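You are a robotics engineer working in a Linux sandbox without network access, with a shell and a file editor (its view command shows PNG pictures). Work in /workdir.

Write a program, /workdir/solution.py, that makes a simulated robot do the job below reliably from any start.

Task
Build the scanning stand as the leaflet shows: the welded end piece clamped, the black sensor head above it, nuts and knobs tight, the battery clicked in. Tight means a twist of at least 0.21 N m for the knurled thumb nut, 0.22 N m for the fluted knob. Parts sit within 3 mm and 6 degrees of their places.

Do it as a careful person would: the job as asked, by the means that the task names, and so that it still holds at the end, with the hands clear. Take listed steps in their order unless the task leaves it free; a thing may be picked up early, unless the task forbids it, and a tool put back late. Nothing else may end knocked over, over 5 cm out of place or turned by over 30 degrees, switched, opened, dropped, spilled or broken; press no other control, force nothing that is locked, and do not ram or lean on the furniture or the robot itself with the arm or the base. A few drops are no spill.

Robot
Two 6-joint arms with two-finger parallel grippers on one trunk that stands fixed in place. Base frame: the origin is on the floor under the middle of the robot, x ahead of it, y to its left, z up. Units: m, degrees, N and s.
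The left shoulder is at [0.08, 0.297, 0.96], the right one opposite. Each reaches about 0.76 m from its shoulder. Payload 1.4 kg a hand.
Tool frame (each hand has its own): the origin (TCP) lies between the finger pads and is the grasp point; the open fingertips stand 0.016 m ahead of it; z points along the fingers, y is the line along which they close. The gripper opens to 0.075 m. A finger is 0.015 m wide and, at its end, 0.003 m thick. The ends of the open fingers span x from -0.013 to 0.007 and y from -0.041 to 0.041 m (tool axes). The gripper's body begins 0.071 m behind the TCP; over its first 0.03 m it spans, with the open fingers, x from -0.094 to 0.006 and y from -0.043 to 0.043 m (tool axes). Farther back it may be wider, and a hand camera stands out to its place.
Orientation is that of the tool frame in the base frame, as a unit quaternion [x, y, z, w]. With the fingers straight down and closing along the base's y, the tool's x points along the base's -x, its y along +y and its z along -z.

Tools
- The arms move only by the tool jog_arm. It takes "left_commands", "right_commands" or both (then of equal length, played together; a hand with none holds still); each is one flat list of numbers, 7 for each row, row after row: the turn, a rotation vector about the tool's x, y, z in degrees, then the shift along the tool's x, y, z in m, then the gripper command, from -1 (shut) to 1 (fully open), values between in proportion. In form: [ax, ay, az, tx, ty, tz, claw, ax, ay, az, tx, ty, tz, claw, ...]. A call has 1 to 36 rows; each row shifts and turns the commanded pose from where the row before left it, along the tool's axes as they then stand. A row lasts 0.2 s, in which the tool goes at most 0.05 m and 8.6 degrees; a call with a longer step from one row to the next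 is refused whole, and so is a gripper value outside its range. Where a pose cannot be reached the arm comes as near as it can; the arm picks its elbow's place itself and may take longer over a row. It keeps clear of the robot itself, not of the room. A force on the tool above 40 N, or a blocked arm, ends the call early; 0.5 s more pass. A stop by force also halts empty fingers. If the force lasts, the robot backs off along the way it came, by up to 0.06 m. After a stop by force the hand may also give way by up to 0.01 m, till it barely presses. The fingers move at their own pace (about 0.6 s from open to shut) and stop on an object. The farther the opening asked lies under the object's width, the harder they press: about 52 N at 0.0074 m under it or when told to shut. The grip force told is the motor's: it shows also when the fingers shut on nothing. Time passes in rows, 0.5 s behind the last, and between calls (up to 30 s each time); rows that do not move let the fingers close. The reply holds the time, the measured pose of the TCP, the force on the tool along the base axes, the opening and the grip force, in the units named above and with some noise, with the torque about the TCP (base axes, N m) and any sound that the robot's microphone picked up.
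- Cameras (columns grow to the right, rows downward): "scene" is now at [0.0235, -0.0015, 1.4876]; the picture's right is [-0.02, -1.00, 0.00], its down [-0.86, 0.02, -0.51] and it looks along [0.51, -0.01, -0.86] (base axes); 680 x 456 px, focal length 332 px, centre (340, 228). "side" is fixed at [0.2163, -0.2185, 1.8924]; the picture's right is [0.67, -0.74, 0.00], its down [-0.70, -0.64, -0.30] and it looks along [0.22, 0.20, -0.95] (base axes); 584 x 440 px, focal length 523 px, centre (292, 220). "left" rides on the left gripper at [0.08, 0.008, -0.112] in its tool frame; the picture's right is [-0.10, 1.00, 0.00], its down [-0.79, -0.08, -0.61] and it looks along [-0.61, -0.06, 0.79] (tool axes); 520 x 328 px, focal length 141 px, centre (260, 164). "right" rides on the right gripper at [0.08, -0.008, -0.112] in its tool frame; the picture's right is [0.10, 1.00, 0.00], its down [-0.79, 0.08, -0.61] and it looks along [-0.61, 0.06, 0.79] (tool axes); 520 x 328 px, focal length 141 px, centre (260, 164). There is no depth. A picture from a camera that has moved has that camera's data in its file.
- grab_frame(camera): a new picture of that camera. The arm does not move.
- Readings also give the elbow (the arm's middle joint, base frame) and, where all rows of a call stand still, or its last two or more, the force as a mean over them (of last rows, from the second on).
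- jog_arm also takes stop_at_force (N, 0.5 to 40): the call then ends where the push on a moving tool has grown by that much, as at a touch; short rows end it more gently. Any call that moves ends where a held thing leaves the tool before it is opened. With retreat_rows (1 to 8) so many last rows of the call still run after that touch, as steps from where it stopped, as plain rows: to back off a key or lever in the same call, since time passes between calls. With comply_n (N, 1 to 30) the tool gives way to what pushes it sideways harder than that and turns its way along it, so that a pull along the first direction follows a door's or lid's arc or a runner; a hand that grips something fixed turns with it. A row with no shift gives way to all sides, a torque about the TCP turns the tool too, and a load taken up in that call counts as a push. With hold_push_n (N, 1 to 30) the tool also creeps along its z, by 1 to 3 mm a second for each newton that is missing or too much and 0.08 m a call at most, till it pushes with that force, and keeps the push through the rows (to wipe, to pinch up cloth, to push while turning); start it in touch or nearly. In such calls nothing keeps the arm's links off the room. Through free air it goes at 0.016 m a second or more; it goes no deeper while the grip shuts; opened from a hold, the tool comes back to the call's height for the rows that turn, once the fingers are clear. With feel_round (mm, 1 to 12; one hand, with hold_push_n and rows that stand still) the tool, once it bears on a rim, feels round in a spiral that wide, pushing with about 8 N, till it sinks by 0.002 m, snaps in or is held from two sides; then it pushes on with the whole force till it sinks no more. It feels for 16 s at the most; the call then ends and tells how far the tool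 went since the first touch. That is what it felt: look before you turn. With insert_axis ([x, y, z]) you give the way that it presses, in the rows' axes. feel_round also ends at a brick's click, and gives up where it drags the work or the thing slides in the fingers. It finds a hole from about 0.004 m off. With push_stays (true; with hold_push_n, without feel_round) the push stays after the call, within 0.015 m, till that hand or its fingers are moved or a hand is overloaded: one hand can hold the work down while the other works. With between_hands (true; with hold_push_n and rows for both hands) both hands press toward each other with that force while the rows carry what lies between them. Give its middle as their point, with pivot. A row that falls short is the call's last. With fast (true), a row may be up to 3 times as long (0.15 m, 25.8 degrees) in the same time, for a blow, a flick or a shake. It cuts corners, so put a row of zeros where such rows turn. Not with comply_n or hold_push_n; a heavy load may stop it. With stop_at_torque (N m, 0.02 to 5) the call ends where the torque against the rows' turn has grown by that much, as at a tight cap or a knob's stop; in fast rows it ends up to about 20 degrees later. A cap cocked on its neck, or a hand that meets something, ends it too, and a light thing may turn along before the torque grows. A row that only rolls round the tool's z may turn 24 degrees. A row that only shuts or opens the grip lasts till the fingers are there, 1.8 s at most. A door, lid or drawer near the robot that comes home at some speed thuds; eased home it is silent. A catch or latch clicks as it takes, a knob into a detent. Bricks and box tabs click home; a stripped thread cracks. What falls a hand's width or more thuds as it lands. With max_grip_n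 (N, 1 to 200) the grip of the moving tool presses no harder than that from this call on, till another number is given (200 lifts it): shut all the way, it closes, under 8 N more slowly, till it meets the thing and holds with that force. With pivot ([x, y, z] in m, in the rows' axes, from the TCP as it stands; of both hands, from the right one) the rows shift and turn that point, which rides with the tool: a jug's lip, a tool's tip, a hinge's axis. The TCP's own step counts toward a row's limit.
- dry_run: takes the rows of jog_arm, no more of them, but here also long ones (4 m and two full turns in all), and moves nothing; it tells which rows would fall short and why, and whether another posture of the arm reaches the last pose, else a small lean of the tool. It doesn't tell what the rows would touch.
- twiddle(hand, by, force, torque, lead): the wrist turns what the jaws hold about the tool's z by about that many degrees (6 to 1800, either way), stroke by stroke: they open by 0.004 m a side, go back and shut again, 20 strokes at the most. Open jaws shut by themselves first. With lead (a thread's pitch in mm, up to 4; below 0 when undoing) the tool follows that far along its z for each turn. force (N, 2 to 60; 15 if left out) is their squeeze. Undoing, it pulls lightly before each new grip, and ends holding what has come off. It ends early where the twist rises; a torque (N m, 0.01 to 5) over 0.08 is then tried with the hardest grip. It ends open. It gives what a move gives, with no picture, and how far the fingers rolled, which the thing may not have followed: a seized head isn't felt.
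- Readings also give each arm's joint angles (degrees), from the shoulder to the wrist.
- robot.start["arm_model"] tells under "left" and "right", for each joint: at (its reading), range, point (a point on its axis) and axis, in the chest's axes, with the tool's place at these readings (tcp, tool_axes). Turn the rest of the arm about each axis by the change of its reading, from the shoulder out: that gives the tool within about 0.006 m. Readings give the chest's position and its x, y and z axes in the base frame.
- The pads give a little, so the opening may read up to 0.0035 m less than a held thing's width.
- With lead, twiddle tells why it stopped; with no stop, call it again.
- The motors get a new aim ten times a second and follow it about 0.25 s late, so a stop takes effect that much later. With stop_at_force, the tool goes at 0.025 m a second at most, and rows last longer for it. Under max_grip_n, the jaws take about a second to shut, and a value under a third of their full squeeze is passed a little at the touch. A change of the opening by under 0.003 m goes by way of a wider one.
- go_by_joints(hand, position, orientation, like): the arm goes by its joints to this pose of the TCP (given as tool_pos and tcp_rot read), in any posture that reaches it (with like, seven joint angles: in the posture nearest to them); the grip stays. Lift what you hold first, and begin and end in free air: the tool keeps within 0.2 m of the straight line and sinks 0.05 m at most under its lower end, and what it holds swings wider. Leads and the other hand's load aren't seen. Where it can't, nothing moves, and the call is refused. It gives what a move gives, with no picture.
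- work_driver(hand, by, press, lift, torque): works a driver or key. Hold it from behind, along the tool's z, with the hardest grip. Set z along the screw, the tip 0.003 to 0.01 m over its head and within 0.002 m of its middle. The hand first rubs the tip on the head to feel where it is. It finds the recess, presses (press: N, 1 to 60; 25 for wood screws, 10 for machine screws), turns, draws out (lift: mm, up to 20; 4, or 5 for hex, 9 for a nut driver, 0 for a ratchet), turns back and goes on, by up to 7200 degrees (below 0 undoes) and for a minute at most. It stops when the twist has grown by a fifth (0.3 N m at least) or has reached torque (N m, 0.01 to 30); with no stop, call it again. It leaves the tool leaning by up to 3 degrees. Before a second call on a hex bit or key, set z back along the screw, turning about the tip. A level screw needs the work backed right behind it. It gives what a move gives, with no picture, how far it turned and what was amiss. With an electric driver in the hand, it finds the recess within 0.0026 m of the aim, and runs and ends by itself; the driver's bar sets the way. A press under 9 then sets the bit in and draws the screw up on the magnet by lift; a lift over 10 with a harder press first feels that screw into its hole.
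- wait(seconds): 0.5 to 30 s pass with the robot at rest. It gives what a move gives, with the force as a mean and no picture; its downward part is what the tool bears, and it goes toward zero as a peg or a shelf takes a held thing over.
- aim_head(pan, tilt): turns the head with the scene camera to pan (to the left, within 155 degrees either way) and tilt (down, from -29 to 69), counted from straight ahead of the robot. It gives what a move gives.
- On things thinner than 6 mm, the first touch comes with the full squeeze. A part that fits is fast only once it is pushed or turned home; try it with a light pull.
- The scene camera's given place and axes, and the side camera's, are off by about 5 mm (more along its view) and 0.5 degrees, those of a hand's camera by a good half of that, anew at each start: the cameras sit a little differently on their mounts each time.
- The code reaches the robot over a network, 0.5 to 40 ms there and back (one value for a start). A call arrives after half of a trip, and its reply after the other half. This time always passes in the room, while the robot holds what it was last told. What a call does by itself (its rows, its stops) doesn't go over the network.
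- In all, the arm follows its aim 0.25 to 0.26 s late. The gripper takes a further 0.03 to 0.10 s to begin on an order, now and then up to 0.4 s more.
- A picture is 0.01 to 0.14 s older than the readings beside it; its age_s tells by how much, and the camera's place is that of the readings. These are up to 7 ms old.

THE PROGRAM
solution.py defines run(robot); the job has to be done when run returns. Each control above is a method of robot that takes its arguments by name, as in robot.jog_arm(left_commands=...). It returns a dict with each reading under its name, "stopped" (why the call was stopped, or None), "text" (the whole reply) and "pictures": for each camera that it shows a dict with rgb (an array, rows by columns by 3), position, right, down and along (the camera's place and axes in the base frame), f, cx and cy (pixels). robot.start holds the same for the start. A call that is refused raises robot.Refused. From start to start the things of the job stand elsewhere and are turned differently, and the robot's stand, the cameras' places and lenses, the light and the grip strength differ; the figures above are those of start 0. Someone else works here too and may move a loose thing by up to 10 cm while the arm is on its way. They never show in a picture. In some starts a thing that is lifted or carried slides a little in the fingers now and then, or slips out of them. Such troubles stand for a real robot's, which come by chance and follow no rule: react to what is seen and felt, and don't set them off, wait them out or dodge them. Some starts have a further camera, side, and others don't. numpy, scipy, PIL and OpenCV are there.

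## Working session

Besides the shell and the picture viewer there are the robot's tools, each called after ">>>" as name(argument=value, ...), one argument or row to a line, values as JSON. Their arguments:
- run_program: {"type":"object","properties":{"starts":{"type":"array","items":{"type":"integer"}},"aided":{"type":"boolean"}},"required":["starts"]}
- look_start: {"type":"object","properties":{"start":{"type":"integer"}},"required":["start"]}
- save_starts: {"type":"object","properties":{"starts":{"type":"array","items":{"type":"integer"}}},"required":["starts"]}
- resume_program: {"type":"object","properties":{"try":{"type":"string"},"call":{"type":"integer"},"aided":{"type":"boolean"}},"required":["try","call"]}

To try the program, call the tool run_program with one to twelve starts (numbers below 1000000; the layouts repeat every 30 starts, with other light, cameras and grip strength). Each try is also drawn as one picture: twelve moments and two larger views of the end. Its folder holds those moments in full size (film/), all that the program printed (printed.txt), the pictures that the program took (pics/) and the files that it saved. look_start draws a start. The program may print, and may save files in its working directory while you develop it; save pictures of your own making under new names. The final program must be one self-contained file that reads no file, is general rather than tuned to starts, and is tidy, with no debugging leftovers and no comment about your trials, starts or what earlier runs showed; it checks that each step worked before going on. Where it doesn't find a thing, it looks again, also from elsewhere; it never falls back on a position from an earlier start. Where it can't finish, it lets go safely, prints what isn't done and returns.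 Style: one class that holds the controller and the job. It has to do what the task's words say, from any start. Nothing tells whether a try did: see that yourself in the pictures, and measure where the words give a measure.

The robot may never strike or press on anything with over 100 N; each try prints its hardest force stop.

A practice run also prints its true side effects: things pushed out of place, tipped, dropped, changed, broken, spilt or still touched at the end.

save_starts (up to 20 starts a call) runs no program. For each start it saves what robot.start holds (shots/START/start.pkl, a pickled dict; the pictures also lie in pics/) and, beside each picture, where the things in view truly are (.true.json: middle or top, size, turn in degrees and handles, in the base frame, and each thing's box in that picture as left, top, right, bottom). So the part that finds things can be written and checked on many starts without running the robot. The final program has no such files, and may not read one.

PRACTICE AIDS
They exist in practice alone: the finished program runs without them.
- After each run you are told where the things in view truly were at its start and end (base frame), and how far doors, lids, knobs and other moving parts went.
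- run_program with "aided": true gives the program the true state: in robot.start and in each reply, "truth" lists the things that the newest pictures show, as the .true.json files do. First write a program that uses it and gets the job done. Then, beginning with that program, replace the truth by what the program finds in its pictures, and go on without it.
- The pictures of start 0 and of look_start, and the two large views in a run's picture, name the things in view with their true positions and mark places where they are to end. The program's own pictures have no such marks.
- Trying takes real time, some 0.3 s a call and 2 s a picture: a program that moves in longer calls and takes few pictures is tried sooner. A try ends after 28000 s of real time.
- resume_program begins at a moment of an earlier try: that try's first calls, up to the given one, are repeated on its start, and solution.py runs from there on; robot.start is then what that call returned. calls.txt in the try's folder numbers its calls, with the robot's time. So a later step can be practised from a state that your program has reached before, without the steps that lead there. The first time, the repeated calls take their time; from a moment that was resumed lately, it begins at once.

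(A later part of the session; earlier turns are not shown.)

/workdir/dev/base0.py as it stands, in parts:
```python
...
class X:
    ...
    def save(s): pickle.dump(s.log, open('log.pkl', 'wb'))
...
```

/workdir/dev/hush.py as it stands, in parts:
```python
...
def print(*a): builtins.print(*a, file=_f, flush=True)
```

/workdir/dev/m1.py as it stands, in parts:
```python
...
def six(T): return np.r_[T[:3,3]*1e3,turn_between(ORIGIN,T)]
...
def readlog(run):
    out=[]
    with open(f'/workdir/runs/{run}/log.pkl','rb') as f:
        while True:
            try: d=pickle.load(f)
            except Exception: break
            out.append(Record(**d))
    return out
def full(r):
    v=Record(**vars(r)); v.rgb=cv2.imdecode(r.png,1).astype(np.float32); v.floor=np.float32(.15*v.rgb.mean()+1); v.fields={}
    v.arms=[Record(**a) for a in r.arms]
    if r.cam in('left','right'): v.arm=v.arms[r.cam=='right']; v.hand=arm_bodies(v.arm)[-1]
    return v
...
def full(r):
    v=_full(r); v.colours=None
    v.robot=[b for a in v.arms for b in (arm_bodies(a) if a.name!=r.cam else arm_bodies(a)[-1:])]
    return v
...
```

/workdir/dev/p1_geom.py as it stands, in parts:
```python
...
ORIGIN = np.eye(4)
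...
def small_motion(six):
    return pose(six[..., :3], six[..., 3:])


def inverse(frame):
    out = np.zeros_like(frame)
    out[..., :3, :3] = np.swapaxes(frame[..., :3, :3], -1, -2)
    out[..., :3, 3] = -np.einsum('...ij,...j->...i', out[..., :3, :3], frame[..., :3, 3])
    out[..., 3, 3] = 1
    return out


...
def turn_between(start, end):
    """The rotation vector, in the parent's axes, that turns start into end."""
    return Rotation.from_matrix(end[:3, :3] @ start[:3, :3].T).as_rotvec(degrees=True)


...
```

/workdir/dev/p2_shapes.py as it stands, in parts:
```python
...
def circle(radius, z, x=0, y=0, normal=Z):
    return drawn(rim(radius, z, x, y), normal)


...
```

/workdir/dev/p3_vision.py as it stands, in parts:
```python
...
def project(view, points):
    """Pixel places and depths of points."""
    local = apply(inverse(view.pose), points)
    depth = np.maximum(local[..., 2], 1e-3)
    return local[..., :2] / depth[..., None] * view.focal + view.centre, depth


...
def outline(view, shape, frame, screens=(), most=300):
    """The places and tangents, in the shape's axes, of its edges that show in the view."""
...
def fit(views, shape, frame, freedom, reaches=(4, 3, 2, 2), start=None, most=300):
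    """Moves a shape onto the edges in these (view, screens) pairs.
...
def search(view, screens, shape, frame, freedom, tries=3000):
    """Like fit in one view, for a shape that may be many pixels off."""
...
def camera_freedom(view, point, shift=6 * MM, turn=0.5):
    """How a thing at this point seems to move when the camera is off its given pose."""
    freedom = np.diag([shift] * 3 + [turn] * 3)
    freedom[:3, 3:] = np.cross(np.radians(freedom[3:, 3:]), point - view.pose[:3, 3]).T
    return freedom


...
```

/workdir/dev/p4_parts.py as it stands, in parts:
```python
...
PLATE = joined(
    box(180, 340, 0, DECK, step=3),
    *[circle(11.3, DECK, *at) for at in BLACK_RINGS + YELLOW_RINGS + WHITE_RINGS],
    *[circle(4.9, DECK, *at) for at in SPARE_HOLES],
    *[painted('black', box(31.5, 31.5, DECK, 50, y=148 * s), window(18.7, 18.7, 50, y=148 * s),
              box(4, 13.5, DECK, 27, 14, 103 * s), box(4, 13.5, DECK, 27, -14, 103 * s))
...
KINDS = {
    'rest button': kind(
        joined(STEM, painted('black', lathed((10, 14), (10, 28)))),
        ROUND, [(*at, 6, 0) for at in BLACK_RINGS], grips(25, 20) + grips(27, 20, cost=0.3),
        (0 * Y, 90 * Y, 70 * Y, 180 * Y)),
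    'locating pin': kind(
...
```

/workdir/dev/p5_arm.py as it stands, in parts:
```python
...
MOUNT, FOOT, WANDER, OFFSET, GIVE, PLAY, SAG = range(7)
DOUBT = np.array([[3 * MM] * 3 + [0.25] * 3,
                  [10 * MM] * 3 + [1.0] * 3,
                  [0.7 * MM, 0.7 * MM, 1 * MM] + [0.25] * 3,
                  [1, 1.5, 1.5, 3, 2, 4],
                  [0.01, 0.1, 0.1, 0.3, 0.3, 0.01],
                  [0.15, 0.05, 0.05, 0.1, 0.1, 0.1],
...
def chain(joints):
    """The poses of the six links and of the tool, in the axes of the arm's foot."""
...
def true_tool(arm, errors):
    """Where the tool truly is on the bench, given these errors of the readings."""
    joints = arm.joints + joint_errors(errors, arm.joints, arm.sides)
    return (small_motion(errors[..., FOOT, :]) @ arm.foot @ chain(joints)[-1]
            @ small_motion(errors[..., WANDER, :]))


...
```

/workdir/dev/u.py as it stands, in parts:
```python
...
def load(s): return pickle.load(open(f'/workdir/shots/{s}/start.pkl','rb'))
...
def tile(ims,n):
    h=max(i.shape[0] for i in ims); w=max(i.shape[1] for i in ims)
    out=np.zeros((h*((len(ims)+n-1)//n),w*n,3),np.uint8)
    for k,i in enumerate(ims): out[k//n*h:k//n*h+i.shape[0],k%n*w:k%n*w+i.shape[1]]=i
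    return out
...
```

```bash
cd /workdir; cat dev/build.sh dev/dbg.py dev/e6.py dev/m1.py dev/u.py dev/ed.py dev/fake.py dev/an15.py; ls runs; ls runs/010_start26
```

```text
cd /workdir/dev; if [ -z "$1" ]; then cat p[0-9]*.py > ../solution.py; else cat p[0-9]*.py dbg.py "$@" > ../solution.py; fi; python3 -m py_compile ../solution.py


import pickle, time, builtins, traceback
np.set_printoptions(precision=1,suppress=True,linewidth=200,floatmode='fixed')
_f = open('out.txt', 'w')
def log(*a): builtins.print(*a, file=_f, flush=True)
def six(T): return np.r_[T[:3,3]*1e3,turn_between(ORIGIN,T)]
class Spy:
    def __init__(s, r): s.r = r; s.start = r.start; s.Refused = r.Refused; s.n = 0; s.t = 0; s.truth = []; s.last = None
    def __getattr__(s, name):
        def call(**k):
            out = getattr(s.r, name)(**k); s.n += 1; s.t = out.get('t', s.t)
            if name == 'grab_frame': s.truth = out.get('truth') or []
            else: s.last = out
            return out
        return call
class Dbg(StandBuilder):
    def __init__(s, robot): super().__init__(Spy(robot)); s.file = open('log.pkl', 'wb'); s.k = 0
    def keep(s, view, **more):
        d = {k: v for k, v in vars(view).items() if k in ('pose', 'focal', 'centre', 'tool', 'anchored')}
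        d['png'] = cv2.imencode('.png', view.rgb.astype(np.uint8))[1]
        d.update(n=s.robot.n, truth=s.robot.truth, parts=[(p.name, p.pose) for p in s.parts], leaflet=s.fixtures[-1][1],
                 arms=[{k: v for k, v in vars(a).items() if k not in ('part', 'spread')} for a in s.arms], **more)
        pickle.dump(d, s.file); s.file.flush(); s.k += 1
    def look(s, arm, far=False):
        before = arm.tool; v = super().look(arm, far)
        log(f'  look#{s.k} n{s.robot.n}', arm.name[0], int(v.anchored), np.r_[(arm.tool[:3,3]-before[:3,3])*1e3, turn_between(before, arm.tool)])
        s.keep(v, cam=arm.name); return v
def run(robot):
    s=Dbg(robot); v=s.find_bench(); s.keep(v,cam='scene'); T=s.robot.truth
    P=[t for t in T if t['name']=='square post']; off=np.array([round(P[0]['centre'][0]-.595,2)+.482,round(min(p['centre'][1] for p in P)-.286,2),.74])
    log('leaflet',six(s.fixtures[-1][1]))
    def gather():
        for t in s.robot.truth:
            n=[k for k in KINDS if k.split()[-1] in t['name']]
            if not n: continue
            k=KINDS[n[0]]; F=pose(np.array(t['centre'])-off,t['yaw']*Z)@pose(-k.shape.middle)
            if all(np.linalg.norm(p.pose[:3,3]-F[:3,3])>.008 for p in s.parts): s.parts.append(Record(name=n[0],kind=k,pose=F))
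    gather()
    for a in s.arms: s.calibrate(a); log(a.errors[:3]*[1e3,1e3,1e3,1,1,1],a.errors[3:],a.drag,s.robot.t); gather()
    for p in s.parts:
        c=apply(p.pose,p.kind.shape.middle)+.01*Z; a=min(s.arms,key=lambda a:np.linalg.norm(a.foot[:3,3]-c)); log(p.name,c*1e3,s.robot.t)
        try:
            for o in s.arms:
                if o is not a: s.park(o)
            r=p.kind.shape.radius; tools=s.viewpoints(a,c,.14+r,.2+r,without=p)
            if not len(tools): tools=s.viewpoints(a,c,.14+r,.32+r,without=p)
            if not len(tools): log('no view'); continue
            e=apply(tools,np.array([.08,0,-.112]))-c; i=np.argmin(np.abs(angle(e,Z)-40)/300+np.linalg.norm(e,axis=1)); j=np.argmax(angle(e,e[i])-angle(e,Z).clip(60,None))
            for k in(i,j): s.travel(a,tools[k]); s.look(a); gather()
        except RuntimeError as e: log('ERR',e)
import glob,pickle,time,u,sys
exec(''.join(open(f).read() for f in sorted(glob.glob('/workdir/dev/p[0-9]*.py'))))
np.set_printoptions(precision=2,suppress=True,linewidth=200,floatmode='fixed',sign=' ')
_s=open('/workdir/dev/m0.py').read(); exec(_s[_s.index('def overlay'):_s.index('def locate')]+_s[_s.index('def sharp'):])
def six(T): return np.r_[T[:3,3]*1e3,turn_between(ORIGIN,T)]
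def offset(s):
    P=[t for t in u.truth(s%30) if t['name']=='square post']; return np.array([round(P[0]['centre'][0]-.595,2)+.482,round(min(p['centre'][1] for p in P)-.286,2),.74])
def readlog(run):
    out=[]
    with open(f'/workdir/runs/{run}/log.pkl','rb') as f:
        while True:
            try: d=pickle.load(f)
            except Exception: break
            out.append(Record(**d))
    return out
def full(r):
    v=Record(**vars(r)); v.rgb=cv2.imdecode(r.png,1).astype(np.float32); v.floor=np.float32(.15*v.rgb.mean()+1); v.fields={}
    v.arms=[Record(**a) for a in r.arms]
    if r.cam in('left','right'): v.arm=v.arms[r.cam=='right']; v.hand=arm_bodies(v.arm)[-1]
    return v
_full=full
def full(r):
    v=_full(r); v.colours=None
    v.robot=[b for a in v.arms for b in (arm_bodies(a) if a.name!=r.cam else arm_bodies(a)[-1:])]
    return v
def mock(l):
    s=StandBuilder.__new__(StandBuilder); s.parts=[]; s.fixtures=[(TABLE,ORIGIN),(PLATE,ORIGIN),(RACKS,ORIGIN),(LEAFLET,l.leaflet)]; s.chance=np.random.default_rng(0)
    s.arms=[Record(**a,part=None) for a in l.arms]; s.trunk=[(TRUNK,s.arms[0].foot@inverse(s.arms[0].stand))]; return s
def mid(p): return apply(p.pose,p.kind.shape.middle)
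def truths(L,s):
    T=[]
    for l in L:
        for t in l.truth:
            n=[k for k in KINDS if k.split()[-1] in t['name']]
            if n and all(np.linalg.norm(np.array(t['centre'])-o['centre'])>.008 for o in T): T.append({**t,'name':n[0],'c':np.array(t['centre'])-offset(s)})
    return T
import pickle, json, glob, cv2, numpy as np
def load(s): return pickle.load(open(f'/workdir/shots/{s}/start.pkl','rb'))
def truth(s):
    seen={}
    for f in glob.glob(f'/workdir/shots/{s}/pics/*.true.json'):
        for t in json.load(open(f))['things']:
            seen[(t['name'],tuple(t.get('centre',t.get('top',[]))))]=t
    return [seen[k] for k in sorted(seen)]
def proj(p,X):
    d=np.asarray(X)-p['position']; z=d@p['along']
    return np.stack([p['cx']+p['f']*(d@p['right'])/z,p['cy']+p['f']*(d@p['down'])/z],-1)
def ray(p,u,v):
    d=np.array(p['along'])+np.array(p['right'])*(u-p['cx'])/p['f']+np.array(p['down'])*(v-p['cy'])/p['f']
    return d/np.linalg.norm(d)
def back(p,u,v,z):
    d=ray(p,u,v); return np.array(p['position'])+d*(z-p['position'][2])/d[2]
def ortho(p,z,x0=0.2,x1=0.9,y0=-0.7,y1=0.7,res=0.002):
    xs=np.arange(x1,x0,-res); ys=np.arange(y1,y0,-res)
    X=np.stack([*np.meshgrid(xs,ys,indexing='ij'),np.full((len(xs),len(ys)),z)],-1)
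    uv=proj(p,X).astype(np.float32)-0.5
    return cv2.remap(p['rgb'],uv[...,0],uv[...,1],cv2.INTER_CUBIC)
def save(n,im,k=1):
    if k!=1: im=cv2.resize(im,None,fx=k,fy=k,interpolation=cv2.INTER_CUBIC)
    cv2.imwrite(f'/workdir/v/{n}.png',im[...,::-1] if im.ndim==3 else im)
def tile(ims,n):
    h=max(i.shape[0] for i in ims); w=max(i.shape[1] for i in ims)
    out=np.zeros((h*((len(ims)+n-1)//n),w*n,3),np.uint8)
    for k,i in enumerate(ims): out[k//n*h:k//n*h+i.shape[0],k%n*w:k%n*w+i.shape[1]]=i
    return out
def look(p,target,half,n=400):
    """virtual upright view toward target; half = half width in m at the target's distance"""
    a=np.array(target,float)-p['position']; d=np.linalg.norm(a); a/=d
    r=np.cross(a,[0,0,1.]); r/=np.linalg.norm(r); dn=np.cross(a,r)
    t=(np.arange(n)+.5-n/2)/(n/2)*half
    X=np.array(target)+t[None,:,None]*r+t[:,None,None]*dn
    uv=proj(p,X).astype(np.float32)-0.5
    return cv2.remap(p['rgb'],uv[...,0],uv[...,1],cv2.INTER_CUBIC)
def sub(f,a,b):
    import glob
    f,=glob.glob('/workdir/dev/'+f+'*.py'); s=open(f).read(); assert s.count(a)==1,(f,s.count(a),a); open(f,'w').write(s.replace(a,b))
def cut(f,a,z,b):
    """replace from the start of a up to (not including) z"""
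    import glob
    f,=glob.glob('/workdir/dev/'+f+'*.py'); s=open(f).read(); assert s.count(a)==1,(f,s.count(a),a); i=s.index(a); j=s.index(z,i+1) if z else len(s); open(f,'w').write(s[:i]+b+s[j:])
# crude offline stand-in: follows commands exactly, returns stored pictures (smoke tests only)
import sys,os,pickle,numpy as np,u
from scipy.spatial.transform import Rotation
os.makedirs('/tmp/f',exist_ok=True); os.chdir('/tmp/f'); sys.path.insert(0,'/workdir'); import solution as S
class Fake:
    Refused=ValueError
    def __init__(s):
        s.start=u.load(3); s.L=pickle.load(open('/workdir/runs/006_start3/log.pkl','rb')); s.gap=dict(left=.075,right=.075)
        s.T={h:S.pose(s.start[h+'_tool_pos'],Rotation.from_quat(s.start[h+'_tcp_rot']).as_rotvec(degrees=True)) for h in('left','right')}
    def reply(s):
        r=dict(s.start)
        for h,k in(('left',1),('right',-1)):
            q=S.joints_for(S.pose((-.06,-.3*k,-.96))@s.T[h]); r[h+'_joint angles']=np.insert(q*(-k,1,1,1,k,k)+(0,0,90,90,90,0),2,0).tolist(); r[h+'_tool_pos']=s.T[h][:3,3].tolist(); r[h+'_finger_gap']=s.gap[h]
        return r
    def jog_arm(s,**k):
        for h in s.T:
            for r in np.reshape(k.get(h+'_commands',[]),(-1,7)): s.T[h]=s.T[h]@S.pose(r[3:6],r[:3]); s.gap[h]=.075*(r[6]+1)/2
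        return s.reply()
    def go_by_joints(s,hand,position,orientation,like=None): s.T[hand]=S.pose(position,Rotation.from_quat(orientation).as_rotvec(degrees=True)); return s.reply()
    def aim_head(s,**k): return s.reply()
    def grab_frame(s,camera): return dict(pictures={camera:s.L[0]['pic'] if camera=='scene' else s.start['pictures'][camera]},truth=s.L[0]['truth'])
_l=S.StandBuilder.learn
S.StandBuilder.learn=lambda self,arm,view,screens,shape,cf,far=False:_l(self,arm,view,screens,shape,cf,False) or True
S.run(Fake())
from m1 import *
np.set_printoptions(precision=1)
for s in (19,12,26,21,24,15):
    L=readlog(f'010_start{s}'); T=truths(L,s); o=[]
    for i,l in enumerate(L[1:],1):
        v=full(l); E=[]
        for t in T:
            k=KINDS[t['name']]
            if t['tilt'] or not k.round or np.linalg.norm(t['c']-v.pose[:3,3])>.25: continue
            F=pose(t['c'])@pose(-k.shape.middle); F[2,3]=0; px,d=project(v,apply(F,k.shape.points))
            if not in_picture(v,px).all() or px[:,1].max()>150 or d.min()<.05: continue
            B=np.zeros((6,2)); B[:3]=np.linalg.svd((t['c']-v.pose[:3,3])[None])[2][1:].T*.005
            r=search(v,[v.hand],k.shape,F,B,300)
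            if r.found>.7: E.append((r.pose-F)[:3,3]*1e3)
        if E:
            e=np.median(E,0); o.append(f'{np.linalg.norm(e):.1f}'+'a'*v.anchored)
            if np.linalg.norm(e)>3: print('   ',i,v.anchored,e,v.arm.joints,v.arm.command-v.arm.joints)
    print(s,*o)
003_start1
004_start0
005_start0
006_start20
006_start28
006_start3
007_start3
008_start28
008_start3
009_start1
010_start10
010_start12
010_start15
010_start19
010_start21
010_start24
010_start26
010_start4
calls.txt
film
film.png
log.pkl
out.txt
pics
printed.txt
solution.py
```

```bash
cd /workdir; cat runs/010_start26/out.txt | head -90; cd dev; time python3 an15.py
```

```text
leaflet [200.0  24.0   0.0   2.1  30.0  -7.8]
  look#1 n8 l 1 [-2.3 -8.4 10.2 -1.7 -1.3  1.3]
  look#2 n10 l 1 [ 2.1 -0.5 11.8 -0.7 -2.5  0.4]
  look#3 n12 l 1 [ 3.9  1.1  8.5 -0.4  0.7  0.4]
  look#4 n14 l 1 [-0.1 -0.0  2.4  0.0 -0.0  0.2]
  look#5 n16 l 1 [-0.9  0.2 -1.0  0.0 -0.1 -0.2]
  look#6 n18 l 1 [-0.6 -0.3 -4.0  0.0  0.6  0.0]
  look#7 n20 l 1 [-1.6  1.6 -2.2  0.4  0.2 -0.2]
[[-1.6 -1.3 -1.8  0.0  0.1  0.0]
 [-3.2 -1.6  9.7  0.6 -0.7  0.6]
 [ 0.0  0.0 -0.0 -0.0  0.0  0.0]] [[ 0.1  1.7 -0.1 -3.2 -0.5  0.9]
 [-0.0 -0.2  0.2  0.1  0.1 -0.0]
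 [ 0.1 -0.1  0.1 -0.1 -0.0  0.0]
 [ 0.0  0.0 -0.0 -0.0  0.1 -0.0]] [[-0.1 -0.4 -1.2 -0.4 -0.5 -0.5]
 [ 0.2  1.1  0.1  0.7  0.4  0.6]] 57.5
  look#8 n23 r 1 [ 2.6 -8.7  5.0 -0.1  0.5 -2.8]
  look#9 n25 r 1 [0.3 2.0 6.0 0.8 0.5 0.9]
  look#10 n27 r 1 [ 0.8 -0.8  1.0  0.2 -0.6 -0.2]
  look#11 n29 r 1 [-0.2 -0.3  0.3  0.2 -0.4  0.4]
  look#12 n31 r 1 [ 0.1  1.4  0.4 -0.4  0.1  0.2]
  look#13 n33 r 1 [-1.0  0.4 -0.0  0.1  0.1  0.2]
  look#14 n35 r 1 [-0.2  0.8 -2.3  0.3 -0.1 -0.1]
[[ 0.4  1.3 -2.0 -0.1 -0.3 -0.2]
 [ 6.0 -6.4 11.5 -0.1 -0.5  0.4]
 [-0.0  0.0 -0.0 -0.0  0.0  0.0]] [[-0.2  0.2  0.6 -0.6  0.2 -2.8]
 [ 0.0  0.0  0.0  0.4  0.1  0.0]
 [ 0.1  0.0 -0.0 -0.0 -0.0  0.0]
 [-0.0  0.0  0.0  0.1  0.1  0.0]] [[-0.1 -0.8  0.2 -0.8 -0.6 -0.3]
 [ 0.3  0.6  0.6  0.2  0.3  0.3]] 101.1
rest button [240.0 394.0  24.0] 101.1
  look#15 n38 l 0 [ 0.0 -0.0  0.0 -0.0  0.0  0.0]
  look#16 n40 l 0 [ 0.0 -0.0  0.0 -0.0 -0.0  0.0]
rest button [ 88.0 207.0  24.0] 109.6
  look#17 n42 l 1 [-0.4  0.4 -2.7 -0.1  0.8  0.5]
  look#18 n44 l 1 [ 0.0  0.2 -2.1 -0.1  0.1 -0.3]
rest button [ 37.0 218.0  24.0] 123.1
  look#19 n46 l 0 [-0.0 -0.0  0.0  0.0 -0.0  0.0]
  look#20 n48 l 1 [-0.7 -0.5 -3.0  0.0  0.8  0.1]
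locating pin [-52.0 381.0  31.0] 131.5
  look#21 n50 l 0 [-0.0  0.0  0.0  0.0  0.0 -0.0]
  look#22 n52 l 1 [-0.1 -0.4 -0.6  0.3  0.2 -0.1]
locating pin [ 58.0 306.0  31.0] 143.0
  look#23 n54 l 1 [-1.1  1.2 -2.5  0.2 -0.1  0.3]
  look#24 n56 l 1 [ 0.6 -0.0  0.1 -0.1  0.3  0.1]
reference target [ 89.0 409.0  38.0] 152.3
  look#25 n58 l 0 [ 0.0 -0.0  0.0  0.0  0.0 -0.0]
  look#26 n60 l 1 [ 0.1 -0.0 -0.9  0.0  0.0 -0.0]
reference target [259.0 318.0  38.0] 161.8
  look#27 n62 l 1 [-0.7  0.8 -1.1 -0.1  0.1 -0.1]
  look#28 n64 l 0 [0.0 0.0 0.0 0.0 0.0 0.0]
welded end piece [ -76.0 -373.0   31.0] 168.8
  look#29 n67 r 1 [-0.3  0.5 -0.4  0.2 -0.0 -0.1]
  look#30 n69 r 0 [-0.0  0.0  0.0  0.0  0.0 -0.0]
strap clamp [-19.0 375.0  24.0] 183.5
  look#31 n72 l 1 [ 0.3 -0.4  1.6 -0.0  0.0  0.3]
  look#32 n74 l 0 [ 0.0 -0.0 -0.0  0.0  0.0 -0.0]
strap clamp [ 35.0 375.0  24.0] 197.9
  look#33 n76 l 0 [-0.0 -0.0 -0.0  0.0 -0.0 -0.0]
  look#34 n78 l 0 [ 0.0 -0.0 -0.0  0.0  0.0 -0.0]
square post [113.0 350.0 100.0] 205.7
  look#35 n80 l 0 [-0.0 -0.0 -0.0  0.0  0.0 -0.0]
  look#36 n82 l 1 [-0.5  0.6 -0.6  0.0  0.5 -0.1]
square post [113.0 286.0 100.0] 214.8
  look#37 n84 l 1 [-0.6  0.1 -1.1  0.1  0.3 -0.0]
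  look#38 n86 l 0 [-0.0  0.0 -0.0  0.0  0.0  0.0]
sensor bridge [-198.0   57.0   28.0] 222.5
  look#39 n89 r 1 [-0.4 -0.6 -0.5  0.2 -0.1 -0.1]
  look#40 n91 r 1 [-0.1  0.8  0.3 -0.0 -0.4  0.2]
black sensor head [ 328.0 -279.0   50.0] 235.6
  look#41 n93 r 0 [-0.0  0.0  0.0  0.0 -0.0 -0.0]
  look#42 n95 r 0 [-0.0 -0.0 -0.0  0.0  0.0  0.0]
knurled thumb nut [  5.0 473.0  18.0] 249.3
  look#43 n98 l 0 [ 0.0  0.0 -0.0  0.0  0.0  0.0]
  look#44 n100 l 0 [-0.0  0.0 -0.0 -0.0  0.0  0.0]
knurled thumb nut [ 76.0 472.0  18.0] 263.6
  look#45 n102 l 0 [-0.0  0.0 -0.0  0.0  0.0  0.0]
  look#46 n104 l 1 [-0.9  0.4 -0.2  0.2  0.1 -0.0]
19 0.6a 1.0 0.2 0.1 1.1 0.5a 1.5 0.6a 0.4 0.2 0.6 0.6 0.7a 1.7
12 1.8a 0.4a 2.5a 1.7a 1.4a 0.7a 1.7 1.5a 0.6a 1.9a 1.2a 1.5a 2.0a
    15 False [ 5.8  0.9  5.8] [ 16.4  74.2 -39.3 -99.1 -34.8  64.4] [-0.1  1.5 -1.6 -0.3 -0.5  0.6]
    16 False [ 10.6   2.8  10.0] [-13.9  78.1 -64.3 -66.5  53.5  55.7] [-0.1  0.3  0.5 -0.5  0.3 -0.1]
    19 False [ 2.7 -0.5  2.6] [-32.0  47.2 -12.5 -65.2  18.2 -10.2] [ 0.2 -1.1  0.1  0.0 -0.5 -0.6]
    21 False [-4.4 -0.8 -3.8] [  7.5  21.1  29.1 -59.9  10.0  49.0] [ 0.1  0.5 -0.3  0.2  0.3  0.5]
    25 False [-1.8 -1.3 -2.1] [  3.8  34.9   8.1 -67.8  12.1  79.0] [-0.1  0.9 -0.7 -0.8  0.2  0.6]
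    28 False [ 1.4  0.3  3.0] [-17.6  63.5 -32.9 -97.2  16.2  20.6] [-0.0  1.2 -0.5 -0.6  0.2  0.5]
    32 False [-2.6 -0.3 -4.0] [-21.2  30.4  18.5 -80.4  48.7  64.6] [-0.1  0.8 -0.5 -0.1  0.3  0.4]
26 8.3 14.8 0.4a 1.9a 3.8 0.8a 5.9 0.8a 1.3a 1.0a 3.0 0.5a 2.2a 3.3 0.8a 4.8 1.1 2.9 1.0 1.8 1.8 1.2a
    18 False [ 3.0  1.6  0.6] [-21.3  70.0 -55.9 -71.9  22.5 -36.9] [ 0.3  0.7 -0.1  0.1 -0.7 -0.4]
21 1.5a 0.7a 1.9a 0.8a 1.7a 3.4 1.2 1.1a 1.7a 1.7a 0.8a 1.5a 1.4a 1.3a 1.7a
24 0.4a 0.7 1.8 0.6a 0.7 0.8a 0.8 1.3a 1.2a 0.2 2.2
    19 False [ 6.8  1.6  6.1] [  9.9  43.4  -4.1 -66.5   0.2  29.5] [-0.4  0.9 -0.6 -0.5  0.6  0.7]
    24 False [ 3.0  1.1  2.2] [-13.6  46.8  -3.4 -88.8  60.0  65.3] [-0.3  1.1  0.4 -0.9  0.7  0.4]
    26 True [ 7.6  1.1  0.2] [  4.7  54.9 -43.2  -9.5 -32.5 -97.9] [ 0.3  0.8 -0.3  0.4 -0.5 -0.7]
    28 False [ 2.7  2.4  3.1] [ 11.3  64.1 -43.1 -10.0  43.9  82.2] [ 0.1  0.8  0.3  0.1  0.5  0.9]
    34 False [ 3.3  0.0  0.3] [ -5.5  49.8 -22.8 -26.4  46.9 101.3] [-0.3  1.0 -0.6  0.3  0.6  0.8]
    37 False [ 3.3 -0.2 -0.3] [ 14.9  45.4 -29.6 -15.8   2.6  93.3] [-0.2  0.3  0.2 -0.0  0.5  0.2]
15 1.1a 0.4a 9.3 2.3a 1.2a 2.9a 1.2a 3.9 0.5a 7.7a 2.0 4.8 0.9a 1.8a 0.2a 3.3 2.1 3.3 1.4
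real	0m34.188s
user	0m33.201s
sys	0m1.140s
```

View /workdir/start0/pics/000_scene.png

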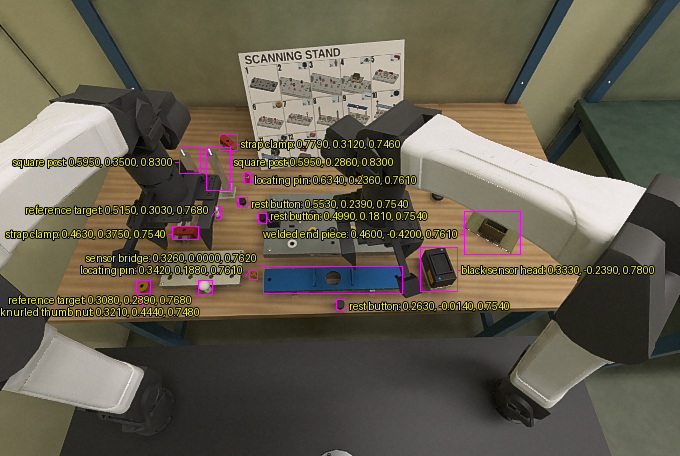

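```bash
cd /workdir/dev; sed -n '/def overlay/,/def locate/p' m0.py | head -50; cat > an16.py <<'E'
from m1 import *
import os; os.system('rm -f /workdir/v/*')
L=readlog('010_start26'); ims=[]
for i in (1,2,3,4):
    v=full(L[i]); im=cv2.resize(v.rgb.astype(np.uint8),None,fx=2,fy=2,interpolation=cv2.INTER_CUBIC)
    pl,_=outline(v,PLATE,ORIGIN,[v.hand],600)
    for p in project(v,pl)[0]: cv2.circle(im,tuple(np.int32((p+.5)*2)),1,(255,0,255),-1)
    f=fit([(v,[v.hand])],PLATE,ORIGIN,np.diag([1e-5]*3+[1e-3]*3),most=500); g=search(v,[v.hand],PLATE,ORIGIN,camera_freedom(v,PLATE.middle,.01,2))
    print(i,f.found,f.count,g.found,six(g.pose))
    ims.append(im[:450,150:900])
u.save('a',u.tile(ims,2))
E
python3 an16.py
```

```text
def overlay(view,items,k=3,crop=None):
    im=cv2.resize(view.rgb,None,fx=k,fy=k,interpolation=cv2.INTER_CUBIC); im=(255*(im.clip(0,255)/255)**.7).astype(np.uint8)
    for sh,fr,scr in items:
        pl,_=outline(view,sh,fr,scr,1500)
        for p in project(view,apply(fr,pl))[0]:
            x,y=np.round((p+.5)*k-.5).astype(int); im[y:y+1+(k>4),x:x+1+(k>4)]=(0,255,0)
    if crop is not None:
        c,h=crop; x,y=((project(view,c)[0]+.5)*k).astype(int); im=cv2.getRectSubPix(im,(2*h,2*h),(int(x),int(y)))
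    return im
def locate(view,sh,F,scr,sig=(.012,3.5),n=4000):
1 0.9662921348314607 445 0.972972972972973 [-0.14 -0.32 -0.17 -0.02  0.02 -0.02]
2 0.9494505494505494 455 0.9473684210526315 [ 0.04 -0.24 -0.31  0.03  0.02 -0.02]
3 0.9470198675496688 453 0.9466666666666667 [-0.06 -0.29 -0.16  0.02 -0.22  0.01]
4 0.8541666666666666 480 0.8765690376569037 [ 0.27  0.21 -1.26  0.51 -0.35 -0.11]
```

View /workdir/v/a.png

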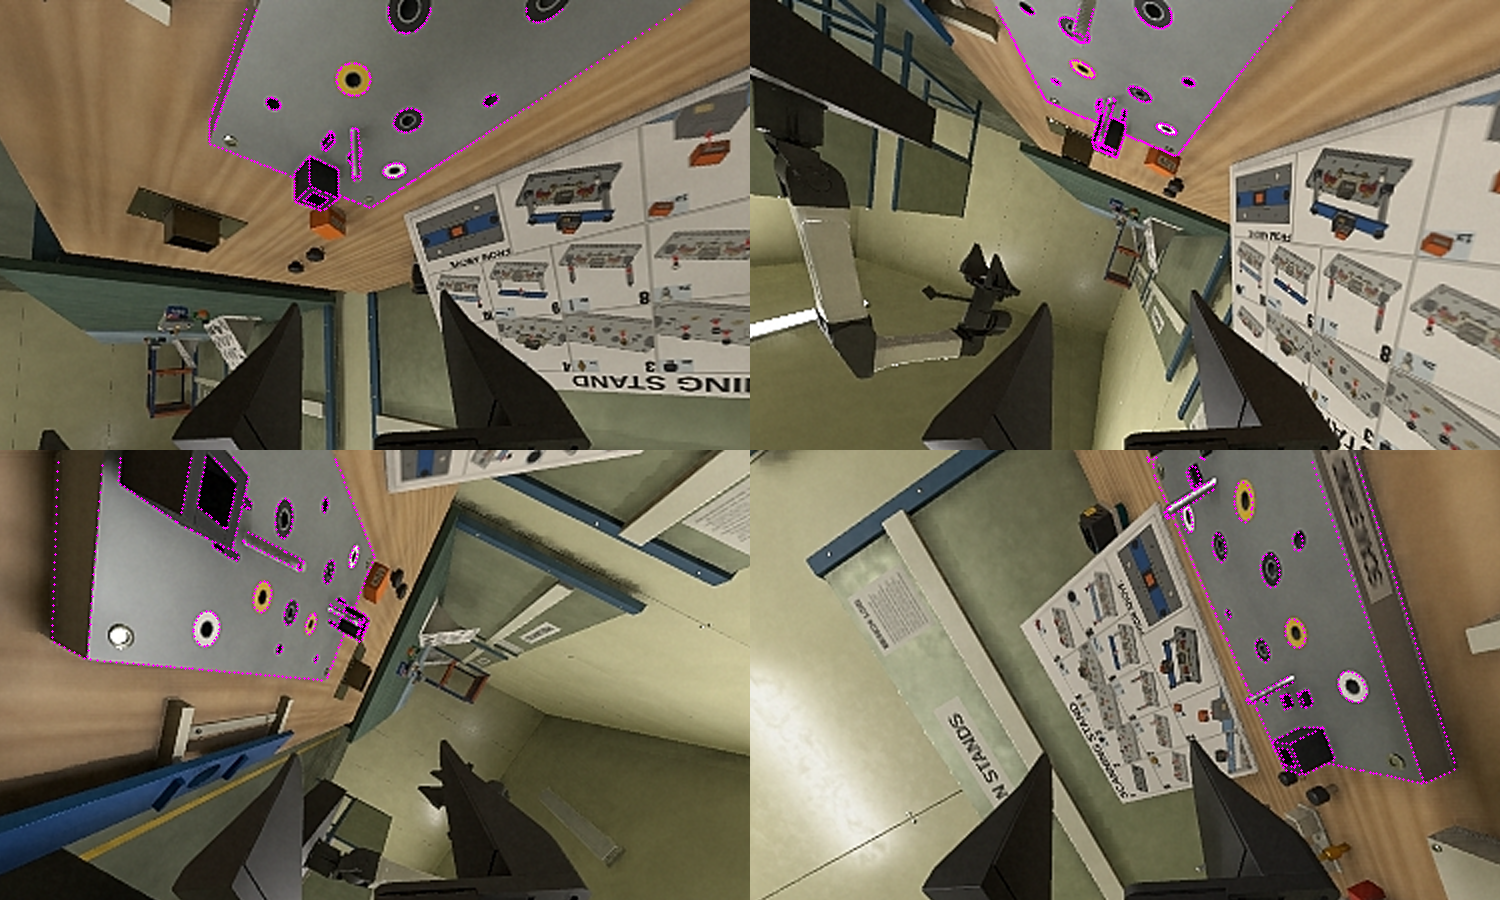

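```bash
cd /workdir/dev; cat > an17.py <<'E'
from m1 import *
D={}
for s in (19,12,26,21,24,15,10,4):
    L=readlog(f'010_start{s}')
    for i,l in enumerate(L[1:],1):
        if not l.anchored: continue
        v=full(l); B=camera_freedom(v,PLATE.middle,.03,5); scr=v.robot+[(KINDS[n].shape,F) for n,F in l.parts]
        f=fit([(v,scr)],PLATE,ORIGIN,B,(3,2,2,2),most=500)
        if f.found<.7 or f.count<150: continue
        # camera pose and information on (shift, turn) of the camera in bench axes
        S=np.diag([.03]*3+[5]*3); I=np.linalg.inv(S)@f.told@np.linalg.inv(S)
        D.setdefault((s,l.cam),[]).append(dict(i=i,cam=inverse(f.pose)@v.pose,I=I,arm=vars(v.arm),found=f.found,count=f.count))
pickle.dump(D,open('cal.pkl','wb')); print({k:len(v) for k,v in D.items()})
E
python3 an17.py; cat > an18.py <<'E'
from m1 import *
from scipy.optimize import least_squares
D=pickle.load(open('cal.pkl','rb'))
PR=DOUBT.copy(); PR[WANDER]=1e-6; PR[GIVE]=[.01,.6,.6,1,1,.01]; PR[PLAY]=.5; PR[SAG]=[.01,.5,.5,.5,.5,.01]
for key,R in D.items():
    if len(R)<12: continue
    W=[np.linalg.cholesky(np.linalg.inv(np.linalg.inv(r['I'])*2+np.diag([.0004]*3+[.1]*3)**2)).T for r in R]
    A=[Record(**r['arm']) for r in R]
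    arm=Record(joints=np.array([a.joints for a in A]),sides=np.array([a.sides for a in A]),foot=A[0].foot); C=np.array([r['cam'] for r in R])
    def raw(x):
        e=x.reshape(7,6)*PR; P=true_tool(arm,e)@A[0].mount@small_motion(e[MOUNT])
        return np.array([np.r_[c[:3,3]-p[:3,3],turn_between(p,c)] for p,c in zip(P,C)])
    def res(x): return np.r_[np.einsum('nij,nj->ni',W,raw(x)).ravel(),x]
    o=least_squares(res,np.zeros(42)); e=o.x.reshape(7,6)*PR
    print(key,len(R),'chi',np.sqrt(np.mean(o.fun[:-42]**2)).round(2),'rms',np.sqrt(np.mean((raw(o.x)*[1e3,1e3,1e3,1,1,1])**2,0))); print('  ',e[0]*[1e3,1e3,1e3,1,1,1],e[1]*[1e3,1e3,1e3,1,1,1]); print('  off',e[3],'give',e[4]); print('  play',e[5],'sag',e[6])
E
python3 an18.py
```

```text
{(19, 'left'): 20, (19, 'right'): 12, (12, 'left'): 24, (12, 'right'): 9, (26, 'left'): 19, (26, 'right'): 10, (21, 'left'): 19, (21, 'right'): 15, (24, 'left'): 19, (24, 'right'): 10, (15, 'left'): 19, (15, 'right'): 9, (10, 'left'): 19, (10, 'right'): 11, (4, 'left'): 27, (4, 'right'): 9}
(19, 'left') 20 chi 1.08 rms [ 2.99  5.50  4.59  0.36  0.28  0.25]
   [ 0.05  1.83  2.85 -0.06 -0.02 -0.01] [ 3.49 -1.44 10.47  0.40 -0.73  0.01]
  off [ 0.16 -0.56  0.51  1.13  1.10 -1.21] give [ 0.00  0.07  0.02  0.56  1.07  0.00]
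  play [ 0.19  0.08  0.01 -0.03  0.09  0.09] sag [ 0.00 -0.06  0.06  0.03  0.01  0.00]
(19, 'right') 12 chi 1.09 rms [ 1.31  1.76  2.19  0.31  0.22  0.24]
   [-0.75 -2.54  0.72 -0.14  0.16  0.13] [ 5.91  3.71 17.21 -0.08 -1.08  0.29]
  off [ 0.34  0.32  0.23  0.64 -0.92  0.86] give [-0.00  0.05  0.01  1.03  0.44  0.00]
  play [ 0.07 -0.04 -0.06 -0.07 -0.07  0.05] sag [ 0.00  0.04  0.03  0.02  0.24  0.00]
(12, 'left') 24 chi 0.85 rms [ 1.26  1.31  1.52  0.15  0.30  0.21]
   [-3.25  0.58  3.69 -0.17  0.10  0.16] [ 7.88 -7.26 -7.61 -0.01 -0.47  0.13]
  off [-0.13 -0.27  0.25  0.98  0.65 -2.26] give [-0.00  0.05  0.03  0.39  0.29  0.00]
  play [ 0.14  0.06  0.02  0.06 -0.01  0.04] sag [ 0.00 -0.03  0.03  0.04  0.20  0.00]
(26, 'left') 19 chi 1.51 rms [ 0.97  1.02  1.80  0.18  0.37  0.15]
   [-1.62 -1.19 -0.86 -0.09 -0.05 -0.02] [-4.24 -3.14 15.36 -0.02 -0.69  0.55]
  off [ 0.03  2.16 -0.86 -3.34 -0.08  1.06] give [-0.00 -0.18  0.32  0.85  1.12  0.00]
  play [ 0.09 -0.19  0.20 -0.20 -0.04  0.02] sag [-0.00  0.24 -0.10 -0.46  0.15  0.00]
(21, 'left') 19 chi 1.25 rms [ 2.01  1.79  2.38  0.24  0.35  0.32]
   [ 0.75  0.99 -2.75 -0.30  0.20  0.12] [ 7.15 -0.39  3.38  0.37 -0.91  0.03]
  off [ 0.44 -0.38  0.24  2.54 -1.04  4.16] give [ 0.00  0.05  0.04  0.46  1.00 -0.00]
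  play [ 0.20  0.05  0.01  0.01  0.09  0.09] sag [-0.00 -0.04  0.03  0.07  0.10  0.00]
(21, 'right') 15 chi 0.85 rms [ 0.91  1.48  0.84  0.14  0.15  0.14]
   [ 3.93  0.56  0.17 -0.05  0.09 -0.01] [12.47 -0.92  7.44 -0.05 -1.13  0.57]
  off [-0.06  0.28 -0.27  3.95 -0.21  1.54] give [ 0.00  0.06  0.06  0.64 -0.25  0.00]
  play [ 0.23  0.10 -0.05 -0.03  0.09 -0.03] sag [ 0.00  0.03 -0.03 -0.06  0.24  0.00]
(24, 'left') 19 chi 0.77 rms [ 0.59  1.05  1.27  0.12  0.17  0.16]
   [-1.99  1.76  1.13  0.04 -0.13 -0.07] [-4.01  7.45 -4.80  0.38 -0.71  0.19]
  off [ 0.52 -0.43  0.39 -2.02 -2.54  0.88] give [-0.00  0.05  0.04  0.48  0.96 -0.00]
  play [ 0.16  0.04 -0.00 -0.04  0.09  0.07] sag [-0.00 -0.05  0.04 -0.06  0.07  0.00]
(15, 'left') 19 chi 2.5 rms [ 1.61  1.30  2.14  0.32  0.52  0.18]
   [-0.60  0.01 -0.16 -0.00 -0.16 -0.10] [-5.29 -5.01  3.17  0.22 -0.78  0.28]
  off [-0.37  0.78 -0.14 -4.84 -1.35 -1.28] give [ 0.00 -0.07  0.17 -0.15  1.07  0.00]
  play [ 0.17  0.04 -0.03  0.14  0.05 -0.12] sag [-0.00  0.09 -0.02 -0.13  0.02  0.00]
(10, 'left') 19 chi 1.04 rms [ 2.98  0.99  2.62  0.21  0.23  0.25]
   [-2.85 -3.17  2.61 -0.01 -0.04  0.00] [-1.28 -2.41 14.51  0.28 -1.09  0.14]
  off [-0.09 -0.45  0.72 -2.93  0.37  3.79] give [-0.00  0.08 -0.03  0.35 -0.21  0.00]
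  play [ 0.03 -0.00 -0.01  0.14  0.04  0.05] sag [-0.00 -0.05  0.08  0.16  0.24  0.00]
(4, 'left') 27 chi 0.87 rms [ 1.18  1.52  1.10  0.19  0.27  0.19]
   [-0.45 -1.30  2.17  0.18 -0.19 -0.14] [ 5.87 -1.70 10.38 -0.10 -0.58 -0.37]
  off [-0.29 -0.21  0.14  1.07  3.49  1.51] give [-0.00  0.04  0.03  0.50  0.69  0.00]
  play [ 0.13  0.02  0.00  0.10  0.02  0.07] sag [-0.00 -0.02  0.02  0.07  0.14  0.00]
```

```bash
cd /workdir/dev; cat > an19.py <<'E'
from m1 import *
from scipy.optimize import least_squares
np.set_printoptions(precision=1)
D=pickle.load(open('cal.pkl','rb'))
PR=DOUBT.copy(); PR[WANDER]=1e-6; PR[GIVE]=[.001,.02,.02,.2,.4,.001]; PR[PLAY]=.05; PR[SAG]=[.001,.02,.02,.05,.1,.001]
M=0*PR; M[GIVE]=[0,.05,.035,.5,.7,0]; M[PLAY]=[.16,.05,0,0,.05,.05]; M[SAG]=[0,0,0,.04,.13,0]
for key in [(26,'left'),(15,'left'),(24,'left')]:
    R=D[key]
    W=[np.linalg.cholesky(np.linalg.inv(np.linalg.inv(r['I'])*2+np.diag([.0004]*3+[.1]*3)**2)).T for r in R]
    A=[Record(**r['arm']) for r in R]
    arm=Record(joints=np.array([a.joints for a in A]),sides=np.array([a.sides for a in A]),foot=A[0].foot); C=np.array([r['cam'] for r in R])
    def raw(x):
        e=M+x.reshape(7,6)*PR; P=true_tool(arm,e)@A[0].mount@small_motion(e[MOUNT])
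        return np.array([np.r_[c[:3,3]-p[:3,3],turn_between(p,c)] for p,c in zip(P,C)])
    def res(x): return np.r_[np.einsum('nij,nj->ni',W,raw(x)).ravel(),x]
    o=least_squares(res,np.zeros(42)); o=least_squares(res,o.x,loss='cauchy',f_scale=2); e=M+o.x.reshape(7,6)*PR
    print(key,e[0]*[1e3,1e3,1e3,1,1,1],e[1]*[1e3,1e3,1e3,1,1,1],e[3])
    T=true_tool(arm,e); N=arm.foot@chain(arm.joints)[-1]
    for r,a,x,w,t,n in zip(R,A,raw(o.x),o.fun[:-42].reshape(-1,6),T,N): print('  ',r['i'],a.joints.round().astype(int),x*[1e3,1e3,1e3,1,1,1],np.linalg.norm(w).round(1),'|',(t-n)[:3,3]*1e3)
E
python3 an19.py
```

```text
(26, 'left') [-1.4 -1.8 -0.7 -0.0  0.0  0.0] [-4.8 -2.4 12.0  0.0 -0.8  0.5] [-0.0  0.1 -0.2 -2.7 -0.1  1.2]
   1 [-47  37 -13 -69  -1   2] [-0.0  0.2 -0.9 -0.1 -0.2 -0.1] 1.2 | [-2.5 -7.5 11.3]
   2 [-14  72 -65 -25 -71 -41] [ 4.8  0.1  9.8 -0.4 -2.4  0.0] 28.2 | [-3.7 -4.5  7.6]
   3 [ -21   14   53 -126  -51  -88] [ 0.3  0.3  0.2  0.1  0.0  0.0] 1.0 | [-4.5 -3.4 14.2]
   4 [ -53   17   59 -151   28   76] [ 0.1  0.4  0.9 -0.1  0.1  0.0] 1.4 | [-6.3 -5.9 16.7]
   5 [-77  43   0 -92  59 -48] [ 1.1  1.8 -1.9 -0.2 -0.3 -0.3] 2.1 | [-5.5 -7.4  6.8]
   6 [-15  40   3 -68 -21  43] [ 0.4  0.3 -0.7 -0.0  0.0 -0.0] 1.5 | [-0.9 -5.3 11.1]
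   7 [-67  58 -39 -38  62 100] [-0.7 -0.1  0.4  0.0  0.0 -0.1] 1.6 | [-3.4 -9.6  7.6]
   17 [ -24   37   20 -115  -18  -73] [-0.3  0.2  0.2  0.0 -0.0  0.1] 0.8 | [-4.3 -2.4 15.3]
   18 [-39  55 -10 -77  73  98] [-0.5 -0.0  0.1 -0.2 -0.1 -0.3] 2.0 | [-3.9 -5.0 11.7]
   20 [ -6  30  21 -92 -48 -61] [ 0.2 -0.2 -0.3 -0.0  0.1 -0.0] 0.6 | [-4.1 -3.6 13.1]
   22 [ 15  52 -22 -20 -54 -74] [ 0.5 -2.9  0.3  0.1 -0.0 -0.1] 1.8 | [-2.9 -1.4  6.7]
   23 [-27  62 -41 -36  15 -19] [-0.6  0.2 -0.3  0.0 -0.1  0.2] 2.0 | [-1.8 -6.9  8.3]
   24 [ 12  43  -4 -74 -54 -38] [ 0.1 -0.5 -0.3 -0.0  0.1 -0.0] 0.6 | [-4.8  0.7 12.1]
   26 [ 19  59 -38 -51 -44 -48] [-0.4  0.1  0.5  0.0 -0.2 -0.1] 1.2 | [-5.1 -0.9 11.6]
   27 [  1  63 -35 -89 -42 -57] [-0.1  0.7  0.1 -0.1 -0.1 -0.1] 1.1 | [-6.5 -0.1 14.2]
   31 [  1  24  21 -70 -35 -86] [-0.7 -0.7 -0.1  0.1  0.1  0.3] 2.0 | [-2.7 -2.4 13.1]
   36 [  13   33  -11  -57  -68 -100] [-1.3 -1.3 -2.4 -0.2  0.1  0.1] 1.2 | [-6.5 -1.4 12.1]
   37 [ -6  27  -6 -68 -30 -67] [ 0.2 -0.2 -0.5 -0.0  0.0 -0.1] 0.6 | [-4.9 -1.2 14.3]
   46 [ 15  74 -62 -30 -38 -69] [-2.1 -1.2  2.0  0.1  0.1  0.1] 2.9 | [-4.1  2.1 10.4]
(15, 'left') [-0.5 -1.3  0.3 -0.0 -0.2 -0.1] [-6.6 -5.2  1.6  0.1 -0.7  0.2] [-0.5 -0.6  0.2 -4.7 -1.0 -1.0]
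   1 [-33  28   4 -76  -1   2] [ 0.2  0.1 -0.4 -0.1  0.0  0.1] 1.4 | [ -0.8 -17.3  10.1]
   2 [  3  64 -56 -20 -55 -18] [ 4.3  0.8  7.7  0.2 -2.9 -0.1] 32.2 | [  2.9 -11.4   0.8]
   3 [  -2    8   61 -123  -53  -89] [-0.1  0.1 -0.6 -0.1 -0.0  0.1] 1.3 | [ -3.2 -10.1  14.8]
   5 [-66  63 -46 -23  60  -4] [-0.1 -1.0  0.2  0.1  0.1  0.2] 1.0 | [ -6.9 -19.2  -7.9]
   6 [ -51   18   57 -140   38  -65] [ 2.1  2.7 -4.3 -0.5 -0.4 -0.2] 4.3 | [ -7.6 -17.0  11.3]
   7 [ -24   27   56 -141   22   78] [-0.1 -0.1  1.2 -0.0  0.3  0.1] 2.3 | [ -3.5 -16.1  15.6]
   9 [ -51   38   20 -106   65   92] [ 0.3 -0.3 -0.7  0.2 -0.1  0.1] 1.9 | [ -5.9 -16.6   6.8]
   17 [-14   5  48 -80  23  -2] [ 3.9  1.7 -1.9 -0.4  0.0 -0.4] 2.2 | [  6.0 -13.8   4.2]
   18 [ 15  20  27 -52 -29 -92] [ 0.8 -1.3 -0.6 -0.0  0.0 -0.0] 1.2 | [ 9.4 -7.2  3.4]
   20 [ 24  48  -6 -63 -64 -88] [-0.3 -1.3  1.3  0.3 -0.1 -0.0] 2.0 | [ 3.2 -7.6  7.6]
   21 [-11   7  47 -93  10 -21] [ 1.9  0.4 -1.4 -0.2 -0.1 -0.2] 1.8 | [  4.6 -13.0   9.0]
   22 [-23  38   3 -41  33  69] [-0.0 -0.6 -0.8  0.1 -0.2  0.1] 1.4 | [  5.0 -17.1  -2.0]
   23 [ -3  43  -7 -65  -9 -52] [-0.5  0.4 -0.4 -0.1 -0.0  0.0] 1.1 | [  6.7 -11.1   7.8]
   29 [ -2  29  10 -63 -34 -83] [ 0.3  0.0  0.2  0.0  0.1 -0.0] 0.7 | [  5.8 -10.5   8.2]
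   30 [-22  47 -13 -32  55 101] [-0.9 -0.4  0.4 -0.1  0.1  0.1] 2.5 | [  3.1 -16.2  -1.6]
   33 [ 14  35   7 -68   1 -26] [ 0.1 -0.1 -0.4 -0.0 -0.1 -0.1] 1.1 | [ 7.9 -6.4  6.6]
   38 [ 23  53 -43 -35 -43 -85] [-2.2 -1.8 -1.1 -0.0 -0.1 -0.0] 2.8 | [ 5.5 -7.0  8.7]
   41 [-13  19   1 -42 -11 -11] [ 0.2 -1.7 -0.7 -0.1 -0.0 -0.2] 4.1 | [  5.7 -13.6   3.9]
   42 [-75  46 -21 -31  65  90] [-0.3 -0.3  0.1  0.0 -0.0  0.1] 1.4 | [ -9.8 -20.5  -4.4]
(24, 'left') [-2.0  1.7  1.2  0.0 -0.1 -0.1] [-3.9  7.5 -4.6  0.4 -0.7  0.2] [ 0.5 -0.5  0.5 -2.1 -2.5  0.9]
   1 [-40  23  13 -80   0   2] [ 0.6  0.2 -0.3 -0.0 -0.0  0.0] 1.3 | [-5.9  2.9 -5.0]
   2 [ -3  50 -23 -38 -69 -48] [-0.6  0.9  0.5  0.0 -0.3  0.1] 2.3 | [-4.8  6.0 -0.9]
   3 [ -10    3   68 -127  -52  -93] [-0.2 -0.0 -0.5 -0.1 -0.1  0.1] 1.0 | [-9.6  5.0 -0.3]
   4 [-77  22  17 -66  74  15] [ 0.7  2.7 -0.5 -0.2 -0.0 -0.4] 1.2 | [ -4.8   2.1 -16.1]
   5 [-54  73 -63 -16  44  17] [-0.6 -0.1 -0.2  0.0 -0.0  0.1] 1.5 | [ -5.4   0.8 -15.2]
   6 [ -63   16   62 -144   42  -67] [ 0.9  0.7 -4.2 -0.2 -0.5 -0.1] 3.6 | [-5.3  2.5 -6.9]
   7 [-21  52 -39 -27  -4  61] [ 0.2  0.4 -0.5 -0.1 -0.0 -0.1] 1.3 | [-2.8  1.4 -4.3]
   16 [ 39  64 -49 -30 -57 -76] [-0.2 -1.4 -0.3  0.0 -0.0  0.0] 0.6 | [-4.8  7.5  0.9]
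   17 [  -8   60  -23 -104  -12  -64] [-0.3 -2.1 -1.7 -0.2  0.1 -0.3] 3.0 | [-6.4  7.5 -1.7]
   20 [  18   24   44 -104  -67 -102] [-0.6  0.1  0.7 -0.0  0.2  0.2] 1.7 | [-8.2  4.6  1.7]
   22 [ 25  69 -48 -55 -60 -81] [-0.6  0.8  2.5  0.3 -0.1  0.1] 1.8 | [-7.2  6.6  0.6]
   25 [-19  21  29 -83  -7 -53] [ 0.5  0.7  0.2  0.1  0.1 -0.1] 1.7 | [-5.6  1.8 -4.5]
   26 [-34  30  27 -97  66  73] [-0.6 -1.2  0.5  0.0 -0.0  0.1] 2.8 | [-2.9  3.8 -7.6]
   28 [ 36  46 -14 -37 -23 -59] [ 1.4 -0.6 -0.2 -0.1  0.1 -0.2] 1.2 | [-1.4  5.7 -3.2]
   31 [ -4  24  22 -74 -32 -83] [ 0.2 -0.0 -0.0  0.0  0.2  0.1] 1.4 | [-4.9  4.8 -1.1]
   32 [-26  32  18 -79  52  67] [ 0.1 -0.5  1.1 -0.1  0.2  0.3] 2.3 | [-3.2  3.2 -7.4]
   33 [-18  30  15 -84  -6 -25] [ 0.1  0.2 -0.2 -0.1  0.0 -0.1] 1.0 | [-5.7  2.2 -3.8]
   39 [-82  33 -11 -26  43   0] [ 0.4  1.1 -0.4 -0.2 -0.0 -0.1] 0.8 | [ -7.8   2.0 -17.7]
   40 [-17  49 -42 -19 -43 -72] [ 0.6 -0.9 -1.0 -0.0  0.2 -0.2] 2.6 | [-3.3  3.6 -3.2]
```

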